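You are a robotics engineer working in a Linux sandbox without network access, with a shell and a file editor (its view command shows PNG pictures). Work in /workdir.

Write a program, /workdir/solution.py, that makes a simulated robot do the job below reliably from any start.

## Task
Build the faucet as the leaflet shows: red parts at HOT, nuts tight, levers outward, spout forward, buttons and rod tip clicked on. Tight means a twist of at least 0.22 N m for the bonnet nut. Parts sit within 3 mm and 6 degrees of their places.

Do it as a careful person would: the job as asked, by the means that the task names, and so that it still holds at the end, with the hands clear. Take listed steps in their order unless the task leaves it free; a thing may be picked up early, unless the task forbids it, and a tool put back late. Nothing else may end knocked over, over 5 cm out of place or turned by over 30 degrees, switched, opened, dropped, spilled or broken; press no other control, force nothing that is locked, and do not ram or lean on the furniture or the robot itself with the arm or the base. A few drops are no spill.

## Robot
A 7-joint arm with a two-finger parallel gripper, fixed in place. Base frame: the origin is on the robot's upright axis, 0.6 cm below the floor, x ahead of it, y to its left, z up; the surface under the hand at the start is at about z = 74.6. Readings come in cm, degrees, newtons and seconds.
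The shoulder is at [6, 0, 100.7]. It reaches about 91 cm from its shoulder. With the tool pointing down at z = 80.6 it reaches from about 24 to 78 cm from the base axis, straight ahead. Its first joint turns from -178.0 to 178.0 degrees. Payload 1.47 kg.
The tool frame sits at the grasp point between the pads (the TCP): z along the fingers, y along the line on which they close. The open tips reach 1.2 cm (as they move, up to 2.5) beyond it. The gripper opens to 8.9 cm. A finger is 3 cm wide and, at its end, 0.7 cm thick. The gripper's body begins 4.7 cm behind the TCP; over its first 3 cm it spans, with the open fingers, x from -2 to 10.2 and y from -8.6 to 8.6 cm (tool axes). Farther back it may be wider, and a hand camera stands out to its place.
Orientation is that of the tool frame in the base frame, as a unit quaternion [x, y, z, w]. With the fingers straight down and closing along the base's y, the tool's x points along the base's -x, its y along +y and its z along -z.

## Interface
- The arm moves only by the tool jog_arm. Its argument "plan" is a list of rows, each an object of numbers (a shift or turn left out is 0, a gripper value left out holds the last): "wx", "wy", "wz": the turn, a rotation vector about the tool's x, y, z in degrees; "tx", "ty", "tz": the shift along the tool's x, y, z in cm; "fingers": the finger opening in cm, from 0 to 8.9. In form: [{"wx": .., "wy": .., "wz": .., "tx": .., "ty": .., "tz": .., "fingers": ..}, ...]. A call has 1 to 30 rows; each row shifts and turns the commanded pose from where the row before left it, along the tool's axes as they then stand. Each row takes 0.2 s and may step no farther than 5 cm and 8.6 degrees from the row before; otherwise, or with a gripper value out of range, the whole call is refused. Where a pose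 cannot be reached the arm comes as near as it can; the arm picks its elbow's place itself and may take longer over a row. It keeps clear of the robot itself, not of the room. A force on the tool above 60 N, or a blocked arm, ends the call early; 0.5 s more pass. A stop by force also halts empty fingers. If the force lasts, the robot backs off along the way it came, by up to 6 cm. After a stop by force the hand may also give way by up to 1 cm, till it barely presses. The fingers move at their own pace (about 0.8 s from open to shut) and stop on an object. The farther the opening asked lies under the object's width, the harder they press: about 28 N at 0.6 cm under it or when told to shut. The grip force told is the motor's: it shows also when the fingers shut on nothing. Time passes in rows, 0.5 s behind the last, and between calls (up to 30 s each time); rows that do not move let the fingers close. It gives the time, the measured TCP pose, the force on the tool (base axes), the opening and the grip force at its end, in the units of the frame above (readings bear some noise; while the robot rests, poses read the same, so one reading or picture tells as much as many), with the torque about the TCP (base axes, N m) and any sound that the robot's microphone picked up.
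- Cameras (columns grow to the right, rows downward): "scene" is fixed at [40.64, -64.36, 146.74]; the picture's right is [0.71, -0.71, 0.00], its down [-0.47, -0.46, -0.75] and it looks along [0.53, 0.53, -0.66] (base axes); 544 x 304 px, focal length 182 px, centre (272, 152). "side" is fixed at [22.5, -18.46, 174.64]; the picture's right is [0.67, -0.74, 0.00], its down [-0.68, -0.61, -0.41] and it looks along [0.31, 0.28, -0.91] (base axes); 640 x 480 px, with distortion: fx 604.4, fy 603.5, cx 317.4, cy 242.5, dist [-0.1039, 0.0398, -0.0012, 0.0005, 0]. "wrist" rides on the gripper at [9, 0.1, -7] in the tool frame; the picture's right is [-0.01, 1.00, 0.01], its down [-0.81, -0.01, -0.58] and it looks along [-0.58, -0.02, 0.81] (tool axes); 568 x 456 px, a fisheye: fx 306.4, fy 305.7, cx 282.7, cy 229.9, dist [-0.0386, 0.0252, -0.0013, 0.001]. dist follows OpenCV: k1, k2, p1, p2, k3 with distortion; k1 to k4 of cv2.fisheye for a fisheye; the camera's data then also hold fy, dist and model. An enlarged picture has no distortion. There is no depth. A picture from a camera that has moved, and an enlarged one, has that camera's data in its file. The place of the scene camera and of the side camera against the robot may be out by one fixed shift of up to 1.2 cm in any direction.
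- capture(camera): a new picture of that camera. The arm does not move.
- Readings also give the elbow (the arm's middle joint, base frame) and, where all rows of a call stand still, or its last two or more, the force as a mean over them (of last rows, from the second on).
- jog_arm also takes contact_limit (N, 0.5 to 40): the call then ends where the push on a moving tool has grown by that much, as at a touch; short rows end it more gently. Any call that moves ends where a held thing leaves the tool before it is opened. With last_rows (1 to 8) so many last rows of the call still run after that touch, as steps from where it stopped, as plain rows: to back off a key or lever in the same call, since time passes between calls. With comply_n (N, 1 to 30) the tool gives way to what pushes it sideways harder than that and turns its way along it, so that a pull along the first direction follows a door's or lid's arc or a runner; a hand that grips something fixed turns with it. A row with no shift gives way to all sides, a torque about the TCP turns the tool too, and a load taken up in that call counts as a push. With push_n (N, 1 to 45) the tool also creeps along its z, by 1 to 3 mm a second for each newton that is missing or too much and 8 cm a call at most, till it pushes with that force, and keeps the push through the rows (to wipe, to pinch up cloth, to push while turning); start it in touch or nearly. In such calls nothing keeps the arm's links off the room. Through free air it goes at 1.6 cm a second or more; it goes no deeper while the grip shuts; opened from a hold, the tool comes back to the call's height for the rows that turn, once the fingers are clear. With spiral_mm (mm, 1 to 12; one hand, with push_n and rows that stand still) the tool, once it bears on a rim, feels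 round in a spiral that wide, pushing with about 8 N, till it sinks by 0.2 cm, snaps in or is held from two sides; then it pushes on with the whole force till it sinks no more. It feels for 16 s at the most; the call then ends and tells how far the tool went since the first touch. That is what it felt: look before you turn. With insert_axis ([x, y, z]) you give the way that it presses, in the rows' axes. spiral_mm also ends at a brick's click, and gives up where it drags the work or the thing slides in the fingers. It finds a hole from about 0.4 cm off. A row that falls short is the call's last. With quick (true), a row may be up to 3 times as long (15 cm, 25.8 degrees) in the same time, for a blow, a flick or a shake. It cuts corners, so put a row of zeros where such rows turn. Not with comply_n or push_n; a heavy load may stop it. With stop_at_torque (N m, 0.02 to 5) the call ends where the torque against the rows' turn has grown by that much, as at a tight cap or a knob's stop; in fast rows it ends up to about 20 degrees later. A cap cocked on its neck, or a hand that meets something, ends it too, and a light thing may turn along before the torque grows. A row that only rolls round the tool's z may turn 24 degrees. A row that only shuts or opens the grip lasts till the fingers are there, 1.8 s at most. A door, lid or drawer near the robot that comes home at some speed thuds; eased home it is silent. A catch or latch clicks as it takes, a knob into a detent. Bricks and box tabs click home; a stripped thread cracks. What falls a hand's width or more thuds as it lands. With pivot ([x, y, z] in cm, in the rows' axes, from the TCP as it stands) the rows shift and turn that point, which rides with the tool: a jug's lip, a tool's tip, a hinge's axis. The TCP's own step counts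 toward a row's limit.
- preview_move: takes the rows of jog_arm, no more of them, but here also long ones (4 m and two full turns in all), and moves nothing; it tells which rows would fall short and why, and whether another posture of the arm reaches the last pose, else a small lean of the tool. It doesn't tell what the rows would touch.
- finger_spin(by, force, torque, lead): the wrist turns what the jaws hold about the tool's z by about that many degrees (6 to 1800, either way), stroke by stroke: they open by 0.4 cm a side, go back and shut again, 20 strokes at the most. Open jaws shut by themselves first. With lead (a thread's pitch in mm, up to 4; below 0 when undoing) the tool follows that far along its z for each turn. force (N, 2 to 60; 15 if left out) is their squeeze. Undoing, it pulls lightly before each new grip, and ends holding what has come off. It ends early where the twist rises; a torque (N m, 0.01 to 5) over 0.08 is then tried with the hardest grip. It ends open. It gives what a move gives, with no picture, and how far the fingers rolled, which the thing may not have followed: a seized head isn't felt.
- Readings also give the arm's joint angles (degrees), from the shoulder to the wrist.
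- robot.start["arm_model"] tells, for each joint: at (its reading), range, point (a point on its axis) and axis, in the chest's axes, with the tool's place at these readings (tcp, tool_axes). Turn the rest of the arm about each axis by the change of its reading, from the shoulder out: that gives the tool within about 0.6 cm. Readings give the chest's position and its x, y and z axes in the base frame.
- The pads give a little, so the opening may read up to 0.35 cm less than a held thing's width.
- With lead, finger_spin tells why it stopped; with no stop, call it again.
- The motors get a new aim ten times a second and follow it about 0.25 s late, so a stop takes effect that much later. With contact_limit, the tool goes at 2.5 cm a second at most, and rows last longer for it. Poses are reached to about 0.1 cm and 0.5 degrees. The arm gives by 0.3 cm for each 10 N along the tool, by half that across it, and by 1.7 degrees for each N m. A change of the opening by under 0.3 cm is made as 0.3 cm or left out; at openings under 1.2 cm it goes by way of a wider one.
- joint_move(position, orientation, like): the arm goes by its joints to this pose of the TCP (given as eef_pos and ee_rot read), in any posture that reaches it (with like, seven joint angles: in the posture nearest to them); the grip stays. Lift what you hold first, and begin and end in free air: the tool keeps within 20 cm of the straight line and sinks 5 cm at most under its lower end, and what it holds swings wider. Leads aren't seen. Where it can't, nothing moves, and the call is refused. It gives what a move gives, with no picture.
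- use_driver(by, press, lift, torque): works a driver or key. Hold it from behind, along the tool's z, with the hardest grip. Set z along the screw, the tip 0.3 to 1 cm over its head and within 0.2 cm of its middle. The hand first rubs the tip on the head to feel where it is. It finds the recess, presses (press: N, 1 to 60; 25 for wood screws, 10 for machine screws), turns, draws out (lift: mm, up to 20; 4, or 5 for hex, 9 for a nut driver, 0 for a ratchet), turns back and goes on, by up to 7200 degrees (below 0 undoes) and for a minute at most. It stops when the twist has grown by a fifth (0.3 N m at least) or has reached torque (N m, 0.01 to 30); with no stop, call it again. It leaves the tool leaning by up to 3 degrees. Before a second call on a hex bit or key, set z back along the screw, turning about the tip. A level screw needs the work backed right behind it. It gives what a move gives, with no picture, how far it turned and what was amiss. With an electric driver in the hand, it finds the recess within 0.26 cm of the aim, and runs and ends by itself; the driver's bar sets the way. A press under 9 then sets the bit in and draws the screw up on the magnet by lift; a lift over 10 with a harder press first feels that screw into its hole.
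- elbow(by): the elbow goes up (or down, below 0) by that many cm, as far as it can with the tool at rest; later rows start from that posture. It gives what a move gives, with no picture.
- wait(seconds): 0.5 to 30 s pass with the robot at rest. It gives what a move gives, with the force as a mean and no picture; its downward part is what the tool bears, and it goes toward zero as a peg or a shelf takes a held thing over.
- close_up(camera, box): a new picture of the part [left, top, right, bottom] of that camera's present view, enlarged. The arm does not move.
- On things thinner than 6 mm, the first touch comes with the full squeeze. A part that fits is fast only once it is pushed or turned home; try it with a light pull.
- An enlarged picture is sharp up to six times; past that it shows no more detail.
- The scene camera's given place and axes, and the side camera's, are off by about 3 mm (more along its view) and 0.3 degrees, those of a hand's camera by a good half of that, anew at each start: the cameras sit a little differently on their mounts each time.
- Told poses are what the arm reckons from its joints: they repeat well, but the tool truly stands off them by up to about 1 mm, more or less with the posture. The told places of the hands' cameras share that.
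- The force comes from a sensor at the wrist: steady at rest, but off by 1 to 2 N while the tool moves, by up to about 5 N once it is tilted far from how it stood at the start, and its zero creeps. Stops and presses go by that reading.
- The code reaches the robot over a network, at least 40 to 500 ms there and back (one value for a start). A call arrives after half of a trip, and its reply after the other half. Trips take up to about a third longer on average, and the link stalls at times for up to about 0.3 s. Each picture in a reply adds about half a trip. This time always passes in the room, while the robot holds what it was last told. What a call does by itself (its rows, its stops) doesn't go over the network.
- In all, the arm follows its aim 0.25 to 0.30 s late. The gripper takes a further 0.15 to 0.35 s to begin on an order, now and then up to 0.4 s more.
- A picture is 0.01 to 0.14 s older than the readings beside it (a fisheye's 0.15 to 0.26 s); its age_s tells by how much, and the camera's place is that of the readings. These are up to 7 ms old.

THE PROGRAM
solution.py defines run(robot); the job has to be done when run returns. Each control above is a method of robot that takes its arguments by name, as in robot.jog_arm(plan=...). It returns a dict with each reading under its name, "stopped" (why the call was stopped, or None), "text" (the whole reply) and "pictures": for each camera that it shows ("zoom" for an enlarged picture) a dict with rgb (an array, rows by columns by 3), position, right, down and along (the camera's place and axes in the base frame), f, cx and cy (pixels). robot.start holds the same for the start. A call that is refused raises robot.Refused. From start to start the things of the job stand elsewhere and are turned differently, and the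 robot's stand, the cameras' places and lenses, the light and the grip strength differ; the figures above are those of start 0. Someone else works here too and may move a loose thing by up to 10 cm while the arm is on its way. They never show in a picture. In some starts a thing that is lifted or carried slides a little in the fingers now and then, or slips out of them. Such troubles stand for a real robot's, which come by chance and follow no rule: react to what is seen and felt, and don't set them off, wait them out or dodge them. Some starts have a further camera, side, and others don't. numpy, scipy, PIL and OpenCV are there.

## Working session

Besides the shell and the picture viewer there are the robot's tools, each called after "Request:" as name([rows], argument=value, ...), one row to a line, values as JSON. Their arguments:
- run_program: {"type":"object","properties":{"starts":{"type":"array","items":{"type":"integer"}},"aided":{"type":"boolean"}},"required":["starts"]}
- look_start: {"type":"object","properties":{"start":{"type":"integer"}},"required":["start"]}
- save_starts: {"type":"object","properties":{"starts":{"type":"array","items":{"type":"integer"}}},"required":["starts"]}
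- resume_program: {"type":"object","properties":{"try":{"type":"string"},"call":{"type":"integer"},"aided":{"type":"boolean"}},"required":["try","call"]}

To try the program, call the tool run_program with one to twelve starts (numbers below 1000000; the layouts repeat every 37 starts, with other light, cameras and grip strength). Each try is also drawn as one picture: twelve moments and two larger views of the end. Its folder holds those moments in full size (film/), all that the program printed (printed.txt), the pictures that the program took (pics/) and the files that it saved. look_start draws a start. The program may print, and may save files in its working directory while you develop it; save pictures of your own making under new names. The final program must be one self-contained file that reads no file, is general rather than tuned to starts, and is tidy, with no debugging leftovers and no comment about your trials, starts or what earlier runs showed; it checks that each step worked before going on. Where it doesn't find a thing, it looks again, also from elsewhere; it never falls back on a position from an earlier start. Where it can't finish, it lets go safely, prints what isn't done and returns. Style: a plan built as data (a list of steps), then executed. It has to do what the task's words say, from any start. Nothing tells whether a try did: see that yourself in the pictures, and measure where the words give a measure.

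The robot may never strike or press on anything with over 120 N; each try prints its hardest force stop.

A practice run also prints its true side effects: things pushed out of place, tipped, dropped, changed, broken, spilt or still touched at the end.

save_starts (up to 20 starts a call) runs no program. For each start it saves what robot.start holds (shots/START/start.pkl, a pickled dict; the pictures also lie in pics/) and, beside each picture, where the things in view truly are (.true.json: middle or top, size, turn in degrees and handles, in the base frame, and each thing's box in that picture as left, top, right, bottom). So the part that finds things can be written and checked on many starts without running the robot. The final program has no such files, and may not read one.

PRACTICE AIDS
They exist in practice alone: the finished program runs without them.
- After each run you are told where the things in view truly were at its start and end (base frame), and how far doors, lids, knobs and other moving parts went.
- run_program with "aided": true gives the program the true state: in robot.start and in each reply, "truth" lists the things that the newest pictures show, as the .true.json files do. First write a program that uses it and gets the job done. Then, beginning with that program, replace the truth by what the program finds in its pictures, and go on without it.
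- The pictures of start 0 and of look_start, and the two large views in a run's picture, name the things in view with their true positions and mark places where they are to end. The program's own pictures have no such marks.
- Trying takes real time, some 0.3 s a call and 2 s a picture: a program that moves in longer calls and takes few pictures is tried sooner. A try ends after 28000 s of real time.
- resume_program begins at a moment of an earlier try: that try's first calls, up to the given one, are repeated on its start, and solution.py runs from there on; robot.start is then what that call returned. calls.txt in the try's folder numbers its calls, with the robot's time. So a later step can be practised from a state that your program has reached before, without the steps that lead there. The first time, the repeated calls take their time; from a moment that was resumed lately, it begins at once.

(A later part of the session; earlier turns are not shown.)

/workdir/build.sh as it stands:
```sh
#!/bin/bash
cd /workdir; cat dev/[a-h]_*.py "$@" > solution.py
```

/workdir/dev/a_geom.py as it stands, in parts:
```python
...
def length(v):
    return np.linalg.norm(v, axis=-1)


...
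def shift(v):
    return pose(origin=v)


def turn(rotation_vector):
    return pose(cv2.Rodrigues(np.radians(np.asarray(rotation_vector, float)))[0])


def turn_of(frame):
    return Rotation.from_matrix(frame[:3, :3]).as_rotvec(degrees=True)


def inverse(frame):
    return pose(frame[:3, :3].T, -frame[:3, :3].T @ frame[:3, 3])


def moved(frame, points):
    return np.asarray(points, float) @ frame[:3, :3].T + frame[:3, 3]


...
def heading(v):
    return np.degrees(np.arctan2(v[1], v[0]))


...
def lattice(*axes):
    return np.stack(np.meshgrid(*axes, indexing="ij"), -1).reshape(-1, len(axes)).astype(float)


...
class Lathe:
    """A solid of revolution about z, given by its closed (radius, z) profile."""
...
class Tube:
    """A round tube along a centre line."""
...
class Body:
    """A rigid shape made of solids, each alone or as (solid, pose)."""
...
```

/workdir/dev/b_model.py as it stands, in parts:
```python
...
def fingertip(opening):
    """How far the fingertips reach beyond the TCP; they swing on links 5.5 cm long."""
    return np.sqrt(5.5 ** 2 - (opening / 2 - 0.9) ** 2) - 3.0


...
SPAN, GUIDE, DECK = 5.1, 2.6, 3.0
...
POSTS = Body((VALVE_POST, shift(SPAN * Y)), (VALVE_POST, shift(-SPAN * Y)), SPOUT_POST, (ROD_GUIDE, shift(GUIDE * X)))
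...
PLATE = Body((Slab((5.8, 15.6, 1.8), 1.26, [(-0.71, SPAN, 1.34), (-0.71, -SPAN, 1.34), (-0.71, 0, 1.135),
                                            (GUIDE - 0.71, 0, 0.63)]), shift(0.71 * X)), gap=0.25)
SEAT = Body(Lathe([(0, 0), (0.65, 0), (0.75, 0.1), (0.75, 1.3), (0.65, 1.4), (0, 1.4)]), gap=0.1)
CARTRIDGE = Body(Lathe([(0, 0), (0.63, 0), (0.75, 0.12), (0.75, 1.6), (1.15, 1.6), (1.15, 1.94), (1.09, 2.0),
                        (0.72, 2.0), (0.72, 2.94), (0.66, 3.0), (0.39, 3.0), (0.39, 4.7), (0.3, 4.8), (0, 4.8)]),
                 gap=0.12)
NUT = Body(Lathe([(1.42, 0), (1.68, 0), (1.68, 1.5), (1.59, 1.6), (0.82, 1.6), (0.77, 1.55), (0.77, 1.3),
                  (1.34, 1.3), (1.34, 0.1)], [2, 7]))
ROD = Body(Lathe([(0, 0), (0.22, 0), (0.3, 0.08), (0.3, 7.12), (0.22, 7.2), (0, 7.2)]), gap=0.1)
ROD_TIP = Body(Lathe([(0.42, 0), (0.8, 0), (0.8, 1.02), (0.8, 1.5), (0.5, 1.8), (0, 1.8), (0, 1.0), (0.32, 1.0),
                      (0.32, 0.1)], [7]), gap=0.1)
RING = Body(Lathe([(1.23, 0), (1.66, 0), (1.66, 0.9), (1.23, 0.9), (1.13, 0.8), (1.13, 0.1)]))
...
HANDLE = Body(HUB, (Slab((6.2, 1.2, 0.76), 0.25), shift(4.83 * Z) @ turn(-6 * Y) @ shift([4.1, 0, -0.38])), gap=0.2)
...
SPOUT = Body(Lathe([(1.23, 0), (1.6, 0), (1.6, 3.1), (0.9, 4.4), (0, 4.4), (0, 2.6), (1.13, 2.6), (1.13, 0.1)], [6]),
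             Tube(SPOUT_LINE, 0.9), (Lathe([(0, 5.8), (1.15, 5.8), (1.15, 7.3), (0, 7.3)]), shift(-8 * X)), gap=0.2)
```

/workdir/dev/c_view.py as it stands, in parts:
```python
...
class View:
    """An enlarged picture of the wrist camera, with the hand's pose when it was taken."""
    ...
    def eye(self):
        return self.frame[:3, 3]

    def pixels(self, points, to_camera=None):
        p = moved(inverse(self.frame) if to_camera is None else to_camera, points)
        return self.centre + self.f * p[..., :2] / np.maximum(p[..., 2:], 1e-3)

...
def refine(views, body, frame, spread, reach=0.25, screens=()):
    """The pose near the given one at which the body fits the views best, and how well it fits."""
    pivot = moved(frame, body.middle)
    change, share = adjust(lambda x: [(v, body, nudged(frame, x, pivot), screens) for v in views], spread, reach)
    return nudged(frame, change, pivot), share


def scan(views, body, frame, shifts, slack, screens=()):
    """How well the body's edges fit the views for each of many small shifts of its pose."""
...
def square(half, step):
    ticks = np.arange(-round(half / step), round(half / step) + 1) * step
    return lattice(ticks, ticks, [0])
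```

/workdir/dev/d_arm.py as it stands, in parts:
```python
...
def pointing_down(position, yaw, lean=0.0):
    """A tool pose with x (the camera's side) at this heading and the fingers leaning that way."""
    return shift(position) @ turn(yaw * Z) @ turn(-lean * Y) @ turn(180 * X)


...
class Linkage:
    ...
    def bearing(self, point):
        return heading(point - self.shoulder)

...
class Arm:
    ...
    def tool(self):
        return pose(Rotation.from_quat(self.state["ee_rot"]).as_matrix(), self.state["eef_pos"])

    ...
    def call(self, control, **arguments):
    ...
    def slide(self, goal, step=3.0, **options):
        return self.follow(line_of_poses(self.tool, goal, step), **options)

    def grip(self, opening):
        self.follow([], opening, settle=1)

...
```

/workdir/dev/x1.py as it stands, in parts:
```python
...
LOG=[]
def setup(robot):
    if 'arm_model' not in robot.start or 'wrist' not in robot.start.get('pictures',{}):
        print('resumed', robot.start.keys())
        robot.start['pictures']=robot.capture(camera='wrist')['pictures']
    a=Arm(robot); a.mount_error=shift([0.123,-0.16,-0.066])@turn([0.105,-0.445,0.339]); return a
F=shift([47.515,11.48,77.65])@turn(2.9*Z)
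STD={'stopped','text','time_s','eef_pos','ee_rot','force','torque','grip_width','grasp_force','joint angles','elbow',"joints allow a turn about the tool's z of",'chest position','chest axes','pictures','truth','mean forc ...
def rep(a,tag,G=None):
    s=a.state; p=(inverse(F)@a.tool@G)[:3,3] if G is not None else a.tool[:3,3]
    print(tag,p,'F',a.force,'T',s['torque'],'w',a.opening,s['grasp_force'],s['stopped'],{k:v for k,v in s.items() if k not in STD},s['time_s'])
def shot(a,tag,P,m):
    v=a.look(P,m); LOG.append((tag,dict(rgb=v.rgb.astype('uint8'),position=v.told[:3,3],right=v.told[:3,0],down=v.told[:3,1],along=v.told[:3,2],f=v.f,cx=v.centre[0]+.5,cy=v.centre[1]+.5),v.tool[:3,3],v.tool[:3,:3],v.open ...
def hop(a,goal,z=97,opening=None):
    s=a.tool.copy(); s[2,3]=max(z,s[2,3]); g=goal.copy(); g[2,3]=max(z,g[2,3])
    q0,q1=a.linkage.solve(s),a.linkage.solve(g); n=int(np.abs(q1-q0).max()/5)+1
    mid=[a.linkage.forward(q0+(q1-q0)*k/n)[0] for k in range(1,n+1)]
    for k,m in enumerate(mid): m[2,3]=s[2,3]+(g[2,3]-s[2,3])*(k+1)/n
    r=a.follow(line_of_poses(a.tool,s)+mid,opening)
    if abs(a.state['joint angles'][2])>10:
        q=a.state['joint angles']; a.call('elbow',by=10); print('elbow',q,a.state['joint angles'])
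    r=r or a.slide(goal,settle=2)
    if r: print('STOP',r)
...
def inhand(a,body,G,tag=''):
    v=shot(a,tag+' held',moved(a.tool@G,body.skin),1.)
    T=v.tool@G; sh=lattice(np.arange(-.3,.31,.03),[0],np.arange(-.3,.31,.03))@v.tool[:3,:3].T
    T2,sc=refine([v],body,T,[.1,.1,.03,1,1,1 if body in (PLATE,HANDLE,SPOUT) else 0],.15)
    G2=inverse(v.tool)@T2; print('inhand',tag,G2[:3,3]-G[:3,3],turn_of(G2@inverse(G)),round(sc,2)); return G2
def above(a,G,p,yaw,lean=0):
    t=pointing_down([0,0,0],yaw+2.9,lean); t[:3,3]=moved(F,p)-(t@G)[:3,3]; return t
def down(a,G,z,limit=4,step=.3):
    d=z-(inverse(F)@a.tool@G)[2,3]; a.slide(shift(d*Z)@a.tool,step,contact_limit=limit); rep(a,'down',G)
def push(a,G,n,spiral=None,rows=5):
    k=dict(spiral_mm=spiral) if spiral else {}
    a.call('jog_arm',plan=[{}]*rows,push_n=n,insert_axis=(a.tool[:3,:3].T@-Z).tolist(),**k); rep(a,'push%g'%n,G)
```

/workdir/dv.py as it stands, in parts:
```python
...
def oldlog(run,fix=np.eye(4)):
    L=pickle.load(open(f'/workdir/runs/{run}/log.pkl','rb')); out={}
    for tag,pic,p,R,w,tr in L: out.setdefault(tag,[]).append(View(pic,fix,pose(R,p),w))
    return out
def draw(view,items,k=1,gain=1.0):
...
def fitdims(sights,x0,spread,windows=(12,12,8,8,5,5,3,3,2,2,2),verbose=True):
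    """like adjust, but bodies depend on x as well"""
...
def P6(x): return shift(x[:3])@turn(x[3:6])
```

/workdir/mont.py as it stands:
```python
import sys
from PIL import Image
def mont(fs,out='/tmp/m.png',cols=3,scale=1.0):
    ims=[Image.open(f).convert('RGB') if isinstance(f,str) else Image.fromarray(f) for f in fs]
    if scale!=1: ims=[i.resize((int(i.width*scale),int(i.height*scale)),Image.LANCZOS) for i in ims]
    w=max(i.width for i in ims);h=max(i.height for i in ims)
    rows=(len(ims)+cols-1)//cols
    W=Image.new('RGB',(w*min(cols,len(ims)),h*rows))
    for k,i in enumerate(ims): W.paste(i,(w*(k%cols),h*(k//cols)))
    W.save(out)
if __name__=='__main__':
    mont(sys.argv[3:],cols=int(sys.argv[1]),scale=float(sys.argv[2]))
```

View /tmp/m.png

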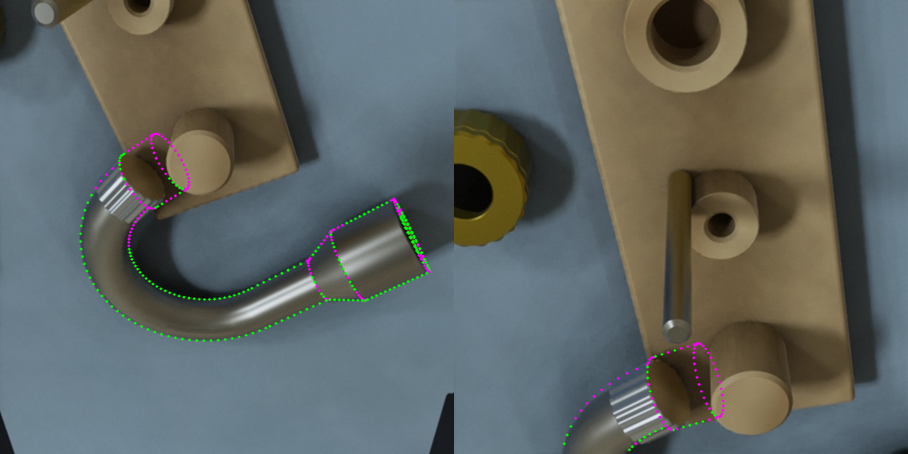

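```bash
cd /workdir; python3 - <<'EOF'
s=open('dev/x1.py').read()
s=s.replace("""s['stopped'],{k:v for k,v in s.items() if k not in STD},""","""(s['stopped'] or '')[:60],{k:v for k,v in s.items() if k not in STD and 'stopped' not in k},""")
s=s.replace("""        q=a.state['joint angles']; a.call('elbow',by=10); print('elbow',q,a.state['joint angles'])""","""        q=a.state['joint angles']; a.call('joint_move',position=g[:3,3].tolist(),orientation=Rotation.from_matrix(g[:3,:3]).as_quat().tolist(),like=q1.tolist()); print('posture',q[2],a.state['joint angles'][2])""")
s+='''
def tru(a,name,T,body):
    t=[t for t in a.call('capture',camera='wrist')['truth'] if t['name']==name]
    if not t: return T
    c=moved(T,body.middle); t=min(t,key=lambda t:length(t['centre']-c)); d=(t['centre']-c)*[1,1,0]
    if length(d)<.25: return T
    print('MOVED',name,d,'tool',a.tool[:3,3]-c)
    R=turn((t['yaw']+(90 if body is PLATE else 0))*Z); R[:3,3]=np.r_[(t['centre']-moved(R,body.middle))[:2],T[2,3]]; return R
def pick2(a,name,body,T,low,w,yaw=None,lean=0):
    for k in range(3):
        y=a.linkage.bearing(T[:3,3]) if yaw is None else yaw+heading(T[:3,0])
        g=pointing_down(T[:3,3]+low*Z,y,lean)@shift(-fingertip(w)*Z)
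        hop(a,shift(8*Z)@g,opening=w+1.5)
        T2=tru(a,name,T,body)
        if T2 is T:
            a.slide(g,1.5,settle=1); T2=tru(a,name,T,body)
            if T2 is T: break
        T=T2
    a.grip(0); a.slide(shift(4*Z)@g,1.5,settle=2)
    return inhand(a,body,inverse(g)@T,name)
def check(a,body,p,tag,scr=(),yaw=0):
    T=F@shift(p)@turn(yaw*Z); v=shot(a,tag+' in',moved(T,body.skin),1.5)
    sh=lattice([0],[0],np.arange(-1,1,.02)); T=shift(sh[scan([v],body,T,sh,.06,scr).argmax()])@T
    T,s=refine([v],body,T,[.05,.05,.3,1,1,2 if body in (PLATE,HANDLE,SPOUT) else 0],.2,scr); print('check',tag,(inverse(F)@T)[:3,3],turn_of(inverse(F)@T),round(s,2))
def over(a,body,G,p,z1,z2,yaw=0,lean=0,z=97):
    hop(a,above(a,G,[*p,z1],yaw,lean),z=z); G=inhand(a,body,G); a.slide(above(a,G,[*p,z2],yaw,lean),settle=1); rep(a,'over',G); return G
'''
open('dev/x1.py','w').write(s)
EOF
cat > /tmp/e.py <<'EOF'
def run(robot):
  a=setup(robot); TZ=74.65
  try:
    c=np.array([58.1,-23.8,76.2])
    for yaw,dz,dx in [(-70,12,3),(0,12,3),(80,12,3),(-140,12,3)]:
        hop(a,pointing_down(c,yaw-24)@shift([-dx,0,-dz]),z=90); shot(a,'spout',c,7.5)
    G=pick2(a,'cover plate',PLATE,shift([37.31,8.404,TZ])@turn(7.5*Z)@shift(.71*X)@shift(-.71*X),.5,5.8,90) if 0 else None
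    T=shift([37.31,8.404,TZ])@turn(7.5*Z)
    for k in range(3):
        g=pointing_down(moved(T,[.71,0,.5]),heading(T[:3,1]))@shift(-fingertip(5.8)*Z); hop(a,shift(8*Z)@g,opening=7)
        T2=tru(a,'cover plate',T,PLATE)
        if T2 is T: break
        T=T2
    a.slide(g,1.5,settle=1); a.grip(0); a.slide(shift(4*Z)@g,1.5,settle=2); G=inhand(a,PLATE,inverse(g)@T,'plate')
    hop(a,F@shift(6.5*Z)@inverse(G),z=95); G=inhand(a,PLATE,G,'plate'); a.slide(F@shift(5.5*Z)@inverse(G)); rep(a,'over',G)
    down(a,G,-.3); push(a,G,10,3); push(a,G,10); a.grip(7); a.slide(shift(10*Z)@a.tool,settle=2); check(a,PLATE,[0,0,0],'plate',[(POSTS,F)])
    for side,xy in ((1,(42.15,38.85)),(-1,(29.9,18.7))):
        G=pick2(a,'valve seat',SEAT,shift([*xy,TZ]),.8,1.5); G=over(a,SEAT,G,[0,side*SPAN],5.5,4.5); down(a,G,3.6); a.grip(2.2)
    for side,xy,n in ((1,(49.2,-2.47),'hot'),(-1,(30.3,-1.2),'cold')):
        G=pick2(a,n+' cartridge',CARTRIDGE,shift([*xy,TZ]),2.2,1.44); G=over(a,CARTRIDGE,G,[0,side*SPAN],5.5,4.5)
        for k in range(5): a.slide(shift(-.35*Z)@a.tool,.2,settle=3); rep(a,' step',G)
        push(a,G,10); a.grip(2.5)
    for side,xy in ((1,(46.22,-15.9)),(-1,(55,-11.7))):
        G=pick2(a,'bonnet nut',NUT,shift([*xy,TZ]),.4,3.3); G=over(a,NUT,G,[0,side*SPAN],8.5,5.5,yaw=0 if side>0 else 120); down(a,G,3.0); push(a,G,8)
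        if side>0:
            r=a.call('finger_spin',by=1800,force=25,torque=.3,lead=2); rep(a,'spin',G); print(r['text'][-300:])
        else:
            for k in range(6):
                r=a.call('jog_arm',plan=[{'wz':10}]*25,push_n=6,stop_at_torque=.3); rep(a,'turn',G)
                if r['stopped']: break
                a.grip(4.2); a.call('jog_arm',plan=[{'wz':-250/11}]*11); a.grip(0)
            for k in range(5):
                r=a.call('jog_arm',plan=[{'wz':1},{'wz':1},{},{}]); rep(a,'more',G)
                if abs(r['torque'][2])>.3: break
            a.grip(4.2)
        a.slide(shift(5*Z)@a.tool,settle=2); check(a,NUT,[0,side*SPAN,3.3],'nut',[(CARTRIDGE,F@shift([0,side*SPAN,2.6]))])
    G=pick2(a,'lift rod',ROD,shift([60.3,-13.9,TZ+1.2]),5.8,.6); G=over(a,ROD,G,[GUIDE,0],3.5,2.1,z=102); down(a,G,-.3); push(a,G,8,2); a.grip(1.6)
    a.slide(shift(3*Z)@a.tool,settle=2); check(a,ROD,[GUIDE,0,.3],'rod',[(PLATE,F)])
    G=pick2(a,'lift rod tip',ROD_TIP,shift([41.87,-7.47,TZ]),.4,1.6); G=over(a,ROD_TIP,G,[GUIDE,0],9.5,8.); down(a,G,6); push(a,G,8,2); push(a,G,15);  push(a,G,25); a.grip(2.4)
    a.slide(shift(3*Z)@a.tool,settle=2); check(a,ROD_TIP,[GUIDE,0,6.5],'tip')
    G=pick2(a,'spout ring',RING,shift([53.35,40.65,TZ]),.2,3.3); G=over(a,RING,G,[-.6,0],9.5,5.5); a.slide(above(a,G,[0,0,5.5],0)); down(a,G,1.5); a.grip(3.8); rep(a,'open',G)
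    a.slide(shift(8*Z)@a.tool,settle=2); check(a,RING,[0,0,1.8],'ring',[(POSTS,F)])
  finally: pickle.dump(LOG,open('log.pkl','wb'))
EOF
./build.sh dev/x1.py /tmp/e.py
```

```text
(no output)
```

Request:
run_program(starts=[0], aided=true)

```text
start 0: the program ran to its end; ended at 502 s after 217 calls; force stops 1, the hardest at 86 N; side effects: none; picture: runs/010_start0/film.png
truly, at the start (base frame, cm): cover plate middle [38.0, 8.5, 75.5], turned -82.0 degrees; valve seat middle [29.9, 18.7, 75.3], turned -37.0 degrees; hot cartridge middle [49.2, -2.5, 77.0], turned -77.0 degrees; faucet handle middle [60.7, 11.8, 77.8], turned 87.0 degrees; valve seat middle [42.2, 38.9, 75.3], turned -45.0 degrees; cold cartridge middle [30.3, -1.2, 77.0], turned 158.0 degrees; faucet handle middle [57.3, 25.5, 77.8], turned 98.0 degrees; spout ring middle [53.3, 40.6, 75.1], turned -180.0 degrees; spout middle [58.0, -23.7, 76.4], turned 55.0 degrees; lift rod middle [60.3, -13.9, 79.4], turned -73.0 degrees; bonnet nut middle [55.0, -11.7, 75.4], turned 31.0 degrees; hot index button middle [49.5, 35.7, 75.4], turned -88.0 degrees; bonnet nut middle [46.2, -15.9, 75.4], turned 176.0 degrees; cold index button middle [34.2, -5.5, 75.4], turned -28.0 degrees; lift rod tip middle [41.9, -7.5, 75.5], turned -19.0 degrees
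truly, at the end (base frame, cm): cover plate middle [37.9, 8.2, 75.5], turned -91.0 degrees; valve seat middle [47.8, 6.4, 79.5], turned -74.0 degrees; hot cartridge middle [47.3, 16.6, 82.7], turned -73.0 degrees; faucet handle middle [60.7, 11.8, 77.8], turned 87.0 degrees; valve seat middle [47.3, 16.6, 79.5], turned -97.0 degrees; cold cartridge middle [47.9, 6.4, 82.6], turned 164.0 degrees; faucet handle middle [57.3, 25.5, 77.8], turned 98.0 degrees; spout ring middle [47.6, 11.5, 78.1], turned 147.0 degrees; spout middle [58.0, -23.7, 76.4], turned 55.0 degrees; lift rod middle [50.3, 11.6, 81.2], turned -53.0 degrees; bonnet nut middle [47.8, 6.4, 81.8], turned 169.0 degrees; hot index button middle [49.5, 35.7, 75.4], turned -88.0 degrees; bonnet nut middle [47.3, 16.6, 81.8], turned -112.0 degrees; cold index button middle [34.2, -5.5, 75.4], turned -28.0 degrees; lift rod tip middle [50.6, 11.7, 84.9], turned -6.0 degrees; parts block middle [61.6, -12.6, 76.5], turned -105.0 degrees
ardest at 86 N'} 378.8
more [-0.01 -5.11  2.29] F [-0.06 -0.2   0.43] T [-0.44, -0.21, -0.01] w 3.24 27.7  {'stops so far': '1, the hardest at 86 N'} 380.3
more [-0.01 -5.11  2.29] F [ 0.05 -0.24  0.42] T [0.19, -0.19, 0.31] w 3.24 28.1  {'stops so far': '1, the hardest at 86 N'} 381.8
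check nut [-0.01 -5.11  3.39] [ 0.13  0.5  -0.  ] 0.7
inhand lift rod [-0.14 -0.03 -0.  ] [-0.27 -0.16 -0.  ] 0.77
inhand  [ 0.02  0.01 -0.  ] [-0.15  0.18 -0.  ] 0.7
over [ 2.65 -0.03  2.12] F [0.  0.1 0. ] T [-0.01, -0.01, 0.0] w 0.6 27.3  {'stops so far': '1, the hardest at 86 N'} 402.9
down [ 2.65 -0.01  1.47] F [ 0.   0.  -0.1] T [0.01, -0.02, 0.0] w 0.6 27.5 stopped in row 5: the force on the tool changed by as much a {'stops so far': '1, the hardest at 86 N'} 404.5
push8 [ 2.77  0.04 -0.1 ] F [-0.45  0.53  7.4 ] T [0.11, 0.12, 0.0] w 0.6 27.3  {'the tool went since the first touch': [0.07, -0.01, -0.06], 'stops so far': '1, the hardest at 86 N'} 422.6
check rod [ 2.64 -0.01  0.1 ] [-0.26  0.    0.  ] 0.69
inhand lift rod tip [ 0.01  0.02 -0.01] [-0.09 -0.66 -0.  ] 0.75
inhand  [-0.    0.01 -0.  ] [-0.34 -0.27  0.  ] 0.72
over [ 2.5  -0.02  7.97] F [0.3 0.2 0.3] T [-0.02, 0.03, 0.0] w 1.59 28.0  {'stops so far': '1, the hardest at 86 N'} 444.9
down [ 2.57 -0.01  6.36] F [0.4 0.1 0.9] T [-0.01, 0.01, -0.01] w 1.59 27.7 stopped in row 7: the force on the tool changed by as much a {'stops so far': '1, the hardest at 86 N'} 447.2
push8 [ 2.55 -0.01  6.35] F [-0.07  0.04  8.18] T [-0.02, 0.02, 0.0] w 1.59 28.2  {'the tool went since the first touch': [-0.22, -0.06, -0.01], 'stops so far': '1, the hardest at 86 N'} 464.5
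push15 [2.78 0.03 6.36] F [-0.31 -0.18 13.69] T [-0.08, 0.11, 0.0] w 1.59 28.1  {'stops so far': '1, the hardest at 86 N'} 466.3
push25 [2.98 0.06 6.32] F [-1.56 -0.6  23.02] T [-0.06, 0.11, 0.0] w 1.56 28.0  {'stops so far': '1, the hardest at 86 N'} 468.0
check tip [2.63 0.07 5.82] [-0.03  0.97  0.  ] 0.57
posture 18.8 -0.1
inhand spout ring [ 0.02 -0.   -0.05] [ 0.43 -0.42 -0.  ] 0.85
inhand  [ 0.02 -0.   -0.02] [ 0.06  0.26 -0.  ] 0.84
over [-0.6   0.03  5.47] F [0.8 0.  0.3] T [0.0, 0.11, 0.01] w 3.33 27.8  {'stops so far': '1, the hardest at 86 N'} 494.4
down [ 0.03 -0.01  1.58] F [1.3 0.2 0.3] T [0.0, 0.07, 0.0] w 3.33 28.0  {'stops so far': '1, the hardest at 86 N'} 498.9
open [ 0.04 -0.01  1.64] F [ 0.7  -0.02  1.51] T [0.07, 0.07, 0.02] w 3.84 0.0  {'stops so far': '1, the hardest at 86 N'} 500.2
check ring [0.04 0.03 0.82] [ 0.02  0.28 -0.  ] 0.3
```

```bash
cd /workdir; grep -v '^inhand  \|^over' runs/010_start0/printed.txt | cut -c1-220; tail -2 runs/010_start0/calls.txt; cat > /tmp/t.py <<'EOF'
from dv import *
L=pickle.load(open('runs/010_start0/log.pkl','rb'))
mont([l[1]['rgb'] for l in L if l[0].endswith(' in')],cols=6,scale=.55)
EOF
./py /tmp/t.py
```

```text
posture -43.7 -1.0
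posture 15.0 0.5
posture -32.4 -1.8
posture 10.1 -0.4
inhand plate [0.05 0.02 0.  ] [-0.35  0.16  0.38] 0.06
inhand plate [ 0.    0.1  -0.02] [-0.17  0.73  0.14] 0.14
down [0.   0.07 5.09] F [-0.2  0.4  0.4] T [-0.05, -0.04, 0.0] w 2.04 0.1 stopped in row 4: the force on the tool changed by as much a {'stops so far': '1, the hardest at 86 N'} 68.3
push10 [-0.2  -0.17  5.05] F [-1.82 -0.1   7.67] T [0.06, 0.08, -0.06] w 2.07 0.4  {'the tool went since the first touch': [-0.27, -0.2, -0.03], 'stops so far': '1, the hardest at 86 N'} 85.7
push10 [-0.19 -0.18  5.05] F [-2.16  3.98  9.36] T [0.03, 0.11, -0.03] w 2.07 0.6  {'stops so far': '1, the hardest at 86 N'} 87.4
check plate [ 0.01  0.   -0.38] [-0.17 -0.12  0.  ] 0.11
posture 15.8 1.2
inhand valve seat [-0.03 -0.   -0.02] [-0.11 -0.01  0.  ] 0.8
down [0.04 5.1  3.57] F [-0.6  0.4 -0.4] T [-0.05, -0.11, 0.01] w 1.47 28.0  {'stops so far': '1, the hardest at 86 N'} 113.9
inhand valve seat [-0.02 -0.   -0.01] [-0.13  0.02  0.  ] 0.66
posture -17.0 -1.2
down [ 0.05 -5.09  3.57] F [-0.8  0.4 -0.1] T [-0.05, -0.13, 0.0] w 1.47 27.6  {'stops so far': '1, the hardest at 86 N'} 137.9
inhand hot cartridge [ 0.02 -0.01  0.03] [ 0.11 -0.55 -0.  ] 0.69
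 step [0.03 5.09 4.22] F [-0.65  0.25 -0.39] T [-0.04, -0.1, 0.0] w 1.47 27.7  {'stops so far': '1, the hardest at 86 N'} 158.0
 step [0.05 5.11 4.02] F [-1.01  0.18  2.19] T [-0.02, -0.1, 0.0] w 1.47 28.2  {'stops so far': '1, the hardest at 86 N'} 159.7
 step [0.08 5.09 3.63] F [-3.04 -0.84  7.03] T [-0.01, -0.02, 0.0] w 1.47 28.1  {'stops so far': '1, the hardest at 86 N'} 161.4
 step [0.09 5.11 3.49] F [-2.45 -0.48  5.88] T [-0.06, 0.01, 0.0] w 1.47 28.0  {'stops so far': '1, the hardest at 86 N'} 163.2
 step [0.04 5.12 3.2 ] F [-1.89 -0.25  6.21] T [-0.06, -0.03, 0.01] w 1.47 27.9  {'stops so far': '1, the hardest at 86 N'} 164.9
push10 [0.07 5.11 2.81] F [-1.78  0.41  6.65] T [-0.01, -0.06, 0.0] w 1.47 28.1  {'stops so far': '1, the hardest at 86 N'} 166.6
inhand cold cartridge [ 0.01 -0.02  0.01] [ 0.1  -0.08 -0.  ] 0.65
 step [ 0.   -5.16  4.14] F [-0.29  0.16 -0.23] T [-0.02, -0.05, 0.0] w 1.47 27.6  {'stops so far': '1, the hardest at 86 N'} 188.7
 step [ 0.03 -5.13  3.94] F [-1.9   0.19  3.33] T [-0.04, 0.03, 0.0] w 1.47 27.7  {'stops so far': '1, the hardest at 86 N'} 190.4
 step [ 0.05 -5.11  3.58] F [-1.89  0.16  4.54] T [-0.01, -0.06, 0.02] w 1.47 28.0  {'stops so far': '1, the hardest at 86 N'} 192.1
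 step [ 0.06 -5.09  3.39] F [-1.45  0.76  5.03] T [0.02, -0.02, 0.0] w 1.47 27.8  {'stops so far': '1, the hardest at 86 N'} 193.8
 step [ 0.06 -5.04  3.11] F [-2.    0.96  5.93] T [0.02, -0.02, 0.0] w 1.47 28.0  {'stops so far': '1, the hardest at 86 N'} 195.5
push10 [ 0.05 -5.08  2.61] F [-2.12  0.54  6.52] T [-0.02, 0.0, 0.0] w 1.47 27.8  {'stops so far': '1, the hardest at 86 N'} 197.3
posture -16.0 -0.6
inhand bonnet nut [-0.01 -0.    0.  ] [-0.04 -0.19  0.  ] 0.75
posture 19.9 6.0
down [-0.05  5.11  3.97] F [0.  0.5 0. ] T [-0.03, -0.02, 0.02] w 3.24 28.3 stopped in row 7: the force on the tool changed by as much a {'stops so far': '1, the hardest at 86 N'} 222.8
push8 [-0.05  5.12  3.97] F [-6.45 -1.33  7.68] T [-0.01, 0.03, -0.03] w 3.24 27.9  {'stops so far': '1, the hardest at 86 N'} 224.5
spin [0.03 5.17 3.54] F [-0.25 -0.12 -0.66] T [0.04, -0.06, 0.0] w 4.89 0.1  {'stops so far': '1, the hardest at 86 N', 'fingers rolled': 1030.0, 'strokes': 7} 290.7
4, -0.06, 0.0]
grip_width: 4.89
grasp_force: 0.1
joint angles: [20.8, 6.5, 1.0, 131.8, 0.4, 42.2, 148.8]
elbow: [14.0, 3.1, 129.22]
chest position: [0.0, 0.0, 100.7]
chest axes: [[1.0, 0.0, 0.0], [0.0, 1.0, 0.0], [0.0, 0.0, 1.0]]
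stops so far: 1, the hardest at 86 N
fingers rolled: 1030.0
strokes: 7
check nut [0.   5.12 3.41] [0.01 0.03 0.  ] 0.61
posture -14.3 -3.0
inhand bonnet nut [-0.12 -0.01  0.  ] [ 0.2  -0.39 -0.  ] 0.76
down [ 0.06 -5.13  4.02] F [-0.4  0.   0.1] T [0.03, -0.13, 0.0] w 3.24 27.7 stopped in row 7: the force on the tool changed by as much a {'stops so far': '1, the hardest at 86 N'} 322.4
push8 [ 0.06 -5.13  4.01] F [-3.97 -0.58  7.23] T [0.01, -0.05, 0.0] w 3.24 28.0  {'stops so far': '1, the hardest at 86 N'} 324.1
turn [ 0.06 -5.04  3.85] F [-0.8 -0.9  3.6] T [0.0, 0.02, 0.02] w 3.24 27.4  {'stops so far': '1, the hardest at 86 N'} 329.8
turn [ 0.04 -5.06  3.49] F [-2.8 -2.2  6.9] T [0.01, 0.0, 0.01] w 3.33 28.4  {'stops so far': '1, the hardest at 86 N'} 342.1
turn [ 0.08 -5.04  3.03] F [-2.9 -2.6  7.6] T [0.04, 0.08, 0.01] w 3.33 28.1  {'stops so far': '1, the hardest at 86 N'} 353.8
turn [ 0.06 -5.04  2.62] F [-2.6 -2.3  7. ] T [0.05, 0.01, 0.01] w 3.24 27.4  {'stops so far': '1, the hardest at 86 N'} 366.2
turn [ 0.   -5.12  2.29] F [ 1.2 -0.1  0.3] T [0.09, -0.07, -0.01] w 3.24 27.8 stopped in row 10: the torque grew by the amount asked; the  {'stops so far': '1, the hardest at 86 N'} 375.7
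more [-0.   -5.11  2.29] F [-0.43  0.23  1.15] T [-0.09, 0.18, 0.03] w 3.24 27.9  {'stops so far': '1, the hardest at 86 N'} 377.3
more [-0.02 -5.11  2.29] F [-0.02  0.02  1.18] T [-0.02, 0.35, 0.11] w 3.24 27.3  {'stops so far': '1, the hardest at 86 N'} 378.8
more [-0.01 -5.11  2.29] F [-0.06 -0.2   0.43] T [-0.44, -0.21, -0.01] w 3.24 27.7  {'stops so far': '1, the hardest at 86 N'} 380.3
more [-0.01 -5.11  2.29] F [ 0.05 -0.24  0.42] T [0.19, -0.19, 0.31] w 3.24 28.1  {'stops so far': '1, the hardest at 86 N'} 381.8
check nut [-0.01 -5.11  3.39] [ 0.13  0.5  -0.  ] 0.7
inhand lift rod [-0.14 -0.03 -0.  ] [-0.27 -0.16 -0.  ] 0.77
down [ 2.65 -0.01  1.47] F [ 0.   0.  -0.1] T [0.01, -0.02, 0.0] w 0.6 27.5 stopped in row 5: the force on the tool changed by as much a {'stops so far': '1, the hardest at 86 N'} 404.5
push8 [ 2.77  0.04 -0.1 ] F [-0.45  0.53  7.4 ] T [0.11, 0.12, 0.0] w 0.6 27.3  {'the tool went since the first touch': [0.07, -0.01, -0.06], 'stops so far': '1, the hardest at 86 N'} 422.6
check rod [ 2.64 -0.01  0.1 ] [-0.26  0.    0.  ] 0.69
inhand lift rod tip [ 0.01  0.02 -0.01] [-0.09 -0.66 -0.  ] 0.75
down [ 2.57 -0.01  6.36] F [0.4 0.1 0.9] T [-0.01, 0.01, -0.01] w 1.59 27.7 stopped in row 7: the force on the tool changed by as much a {'stops so far': '1, the hardest at 86 N'} 447.2
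push8 [ 2.55 -0.01  6.35] F [-0.07  0.04  8.18] T [-0.02, 0.02, 0.0] w 1.59 28.2  {'the tool went since the first touch': [-0.22, -0.06, -0.01], 'stops so far': '1, the hardest at 86 N'} 464.5
push15 [2.78 0.03 6.36] F [-0.31 -0.18 13.69] T [-0.08, 0.11, 0.0] w 1.59 28.1  {'stops so far': '1, the hardest at 86 N'} 466.3
push25 [2.98 0.06 6.32] F [-1.56 -0.6  23.02] T [-0.06, 0.11, 0.0] w 1.56 28.0  {'stops so far': '1, the hardest at 86 N'} 468.0
check tip [2.63 0.07 5.82] [-0.03  0.97  0.  ] 0.57
posture 18.8 -0.1
inhand spout ring [ 0.02 -0.   -0.05] [ 0.43 -0.42 -0.  ] 0.85
down [ 0.03 -0.01  1.58] F [1.3 0.2 0.3] T [0.0, 0.07, 0.0] w 3.33 28.0  {'stops so far': '1, the hardest at 86 N'} 498.9
open [ 0.04 -0.01  1.64] F [ 0.7  -0.02  1.51] T [0.07, 0.07, 0.02] w 3.84 0.0  {'stops so far': '1, the hardest at 86 N'} 500.2
check ring [0.04 0.03 0.82] [ 0.02  0.28 -0.  ] 0.3
216 501.9 s jog_arm
217 502.1 s close_up
```

View /tmp/m.png

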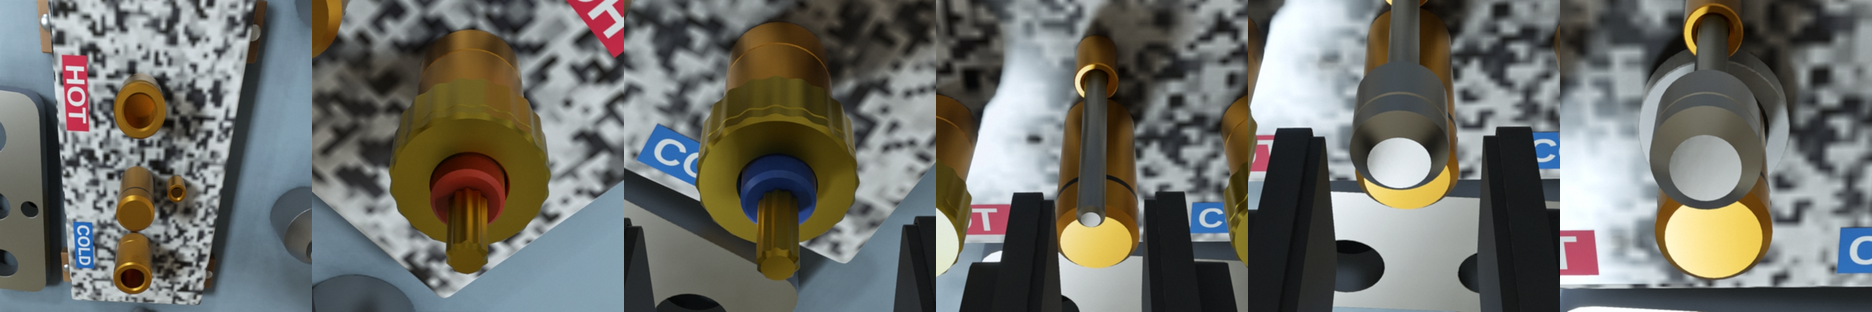

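```bash
cd /workdir
cat > /tmp/t.py <<'EOF'
from dv import *
fix=np.load('/tmp/fix0.npy')
L=oldlog('010_start0',fix); L8=oldlog('008_start0',fix)
T=np.array([[-0.0263, -0.0678, -0.9974, 64.2035], [-0.9881, -0.1492, 0.0362, -27.8466], [-0.1513, 0.9865, -0.0631, 76.0365], [0.0, 0.0, 0.0, 1.0]])
def spout(d):
    R,h1,h2,r,zc,ra,nr,n0,n1,end,r2,c=d; B=np.radians(np.linspace(0,end-3,40)); e=np.radians(end)
    line=np.vstack([np.linspace([0,0,h2+.1],[0,0,zc-.2],10),np.column_stack([ra*np.cos(B)-ra,0*B,zc+ra*np.sin(B)])])
    return Body(Lathe([(c,0),(R,0),(R,h1),(r2,h2),(0,h2),(0,2.6),(1.13,2.6),(1.13,.1)],[6]),Tube(line,r),(Lathe([(0,n0),(nr,n0),(nr,n1),(0,n1)]),shift([ra*np.cos(e)-ra,0,zc+ra*np.sin(e)])@turn(-end*Y)),gap=.2)
vs=L['spout']+L8['spout']
def sights(x): 
    B=spout(x[6:]); return [(u,B,T@P6(x[:6]),()) for u in vs]
x=fitdims(sights,np.r_[np.zeros(6),1.6,2.9,4.2,.95,7.35,4.07,1.1,0,1.3,160,1.0,1.23],[.3,.3,.3,2,2,2,.03,.3,.3,.05,.2,.1,.1,.2,.3,5,.05,.05],(20,20,14,14,10,10,6,6,4,4,3,3,2,2))
T=T@P6(x[:6]); print(x[6:],T.round(4).tolist(),moved(T,[-3.8,0,6.2])); x[:6]=0
F=shift([47.515,11.48,77.65])@turn(2.9*Z)
def ortho(v,T,half,ppc):
    g=lattice(np.arange(-half[0],half[0],1/ppc),np.arange(-half[1],half[1],1/ppc),[0]); uv=v.pixels(moved(T,g)).astype('f4').reshape(int(2*half[0]*ppc),-1,2)
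    im=cv2.remap(v.rgb,uv[...,0],uv[...,1],1).astype('uint8'); im[::ppc,::ppc]=[0,255,0]; im[1::ppc,::ppc]=[0,255,0];im[half[0]*ppc,:]=[255,0,0]; im[:,half[1]*ppc]=[255,0,0]; return im
import json
from PIL import Image
def side(n):
    j=json.load(open(f'runs/004_start0/pics/{n}_zoom.json')); j['rgb']=np.array(Image.open(f'runs/004_start0/pics/{n}_zoom.png').convert('RGB')); return View(j,np.eye(4),np.eye(4),0)
s=side('010'); Fs,_=refine([s],POSTS,shift(square(1.5,.05)[scan([s],POSTS,F,square(1.5,.05),.08).argmax()])@F,[.5,.5,0,0,0,.5])
Bk=shift([61.6,-12.6,75.85])@turn(-105*Z)
mont([draw(s[0],[s[1:]]) for s in sights(x)[:1]]+[ortho(s,Fs,(9,12),24),ortho(L8['lift rod'][0],Bk,(12,5),24),ortho(side('011'),Bk,(12,5),24)],cols=4,scale=.85)
EOF
./py /tmp/t.py
```

```text
hits [0.55 0.59 0.45 0.41 0.59] rms [0.59 0.64 0.69 0.67 0.59]
[  1.591   2.9     4.018   0.942   7.157   3.996   1.028  -0.193   1.184 168.685   0.952   1.438] [[0.0099, -0.1015, -0.9948, 64.17], [-0.9884, -0.1516, 0.0057, -27.5048], [-0.1515, 0.9832, -0.1018, 76.5207], [0.0, 0.0, 0.0, 1.0]] [ 57.965 -23.714  76.465]
```

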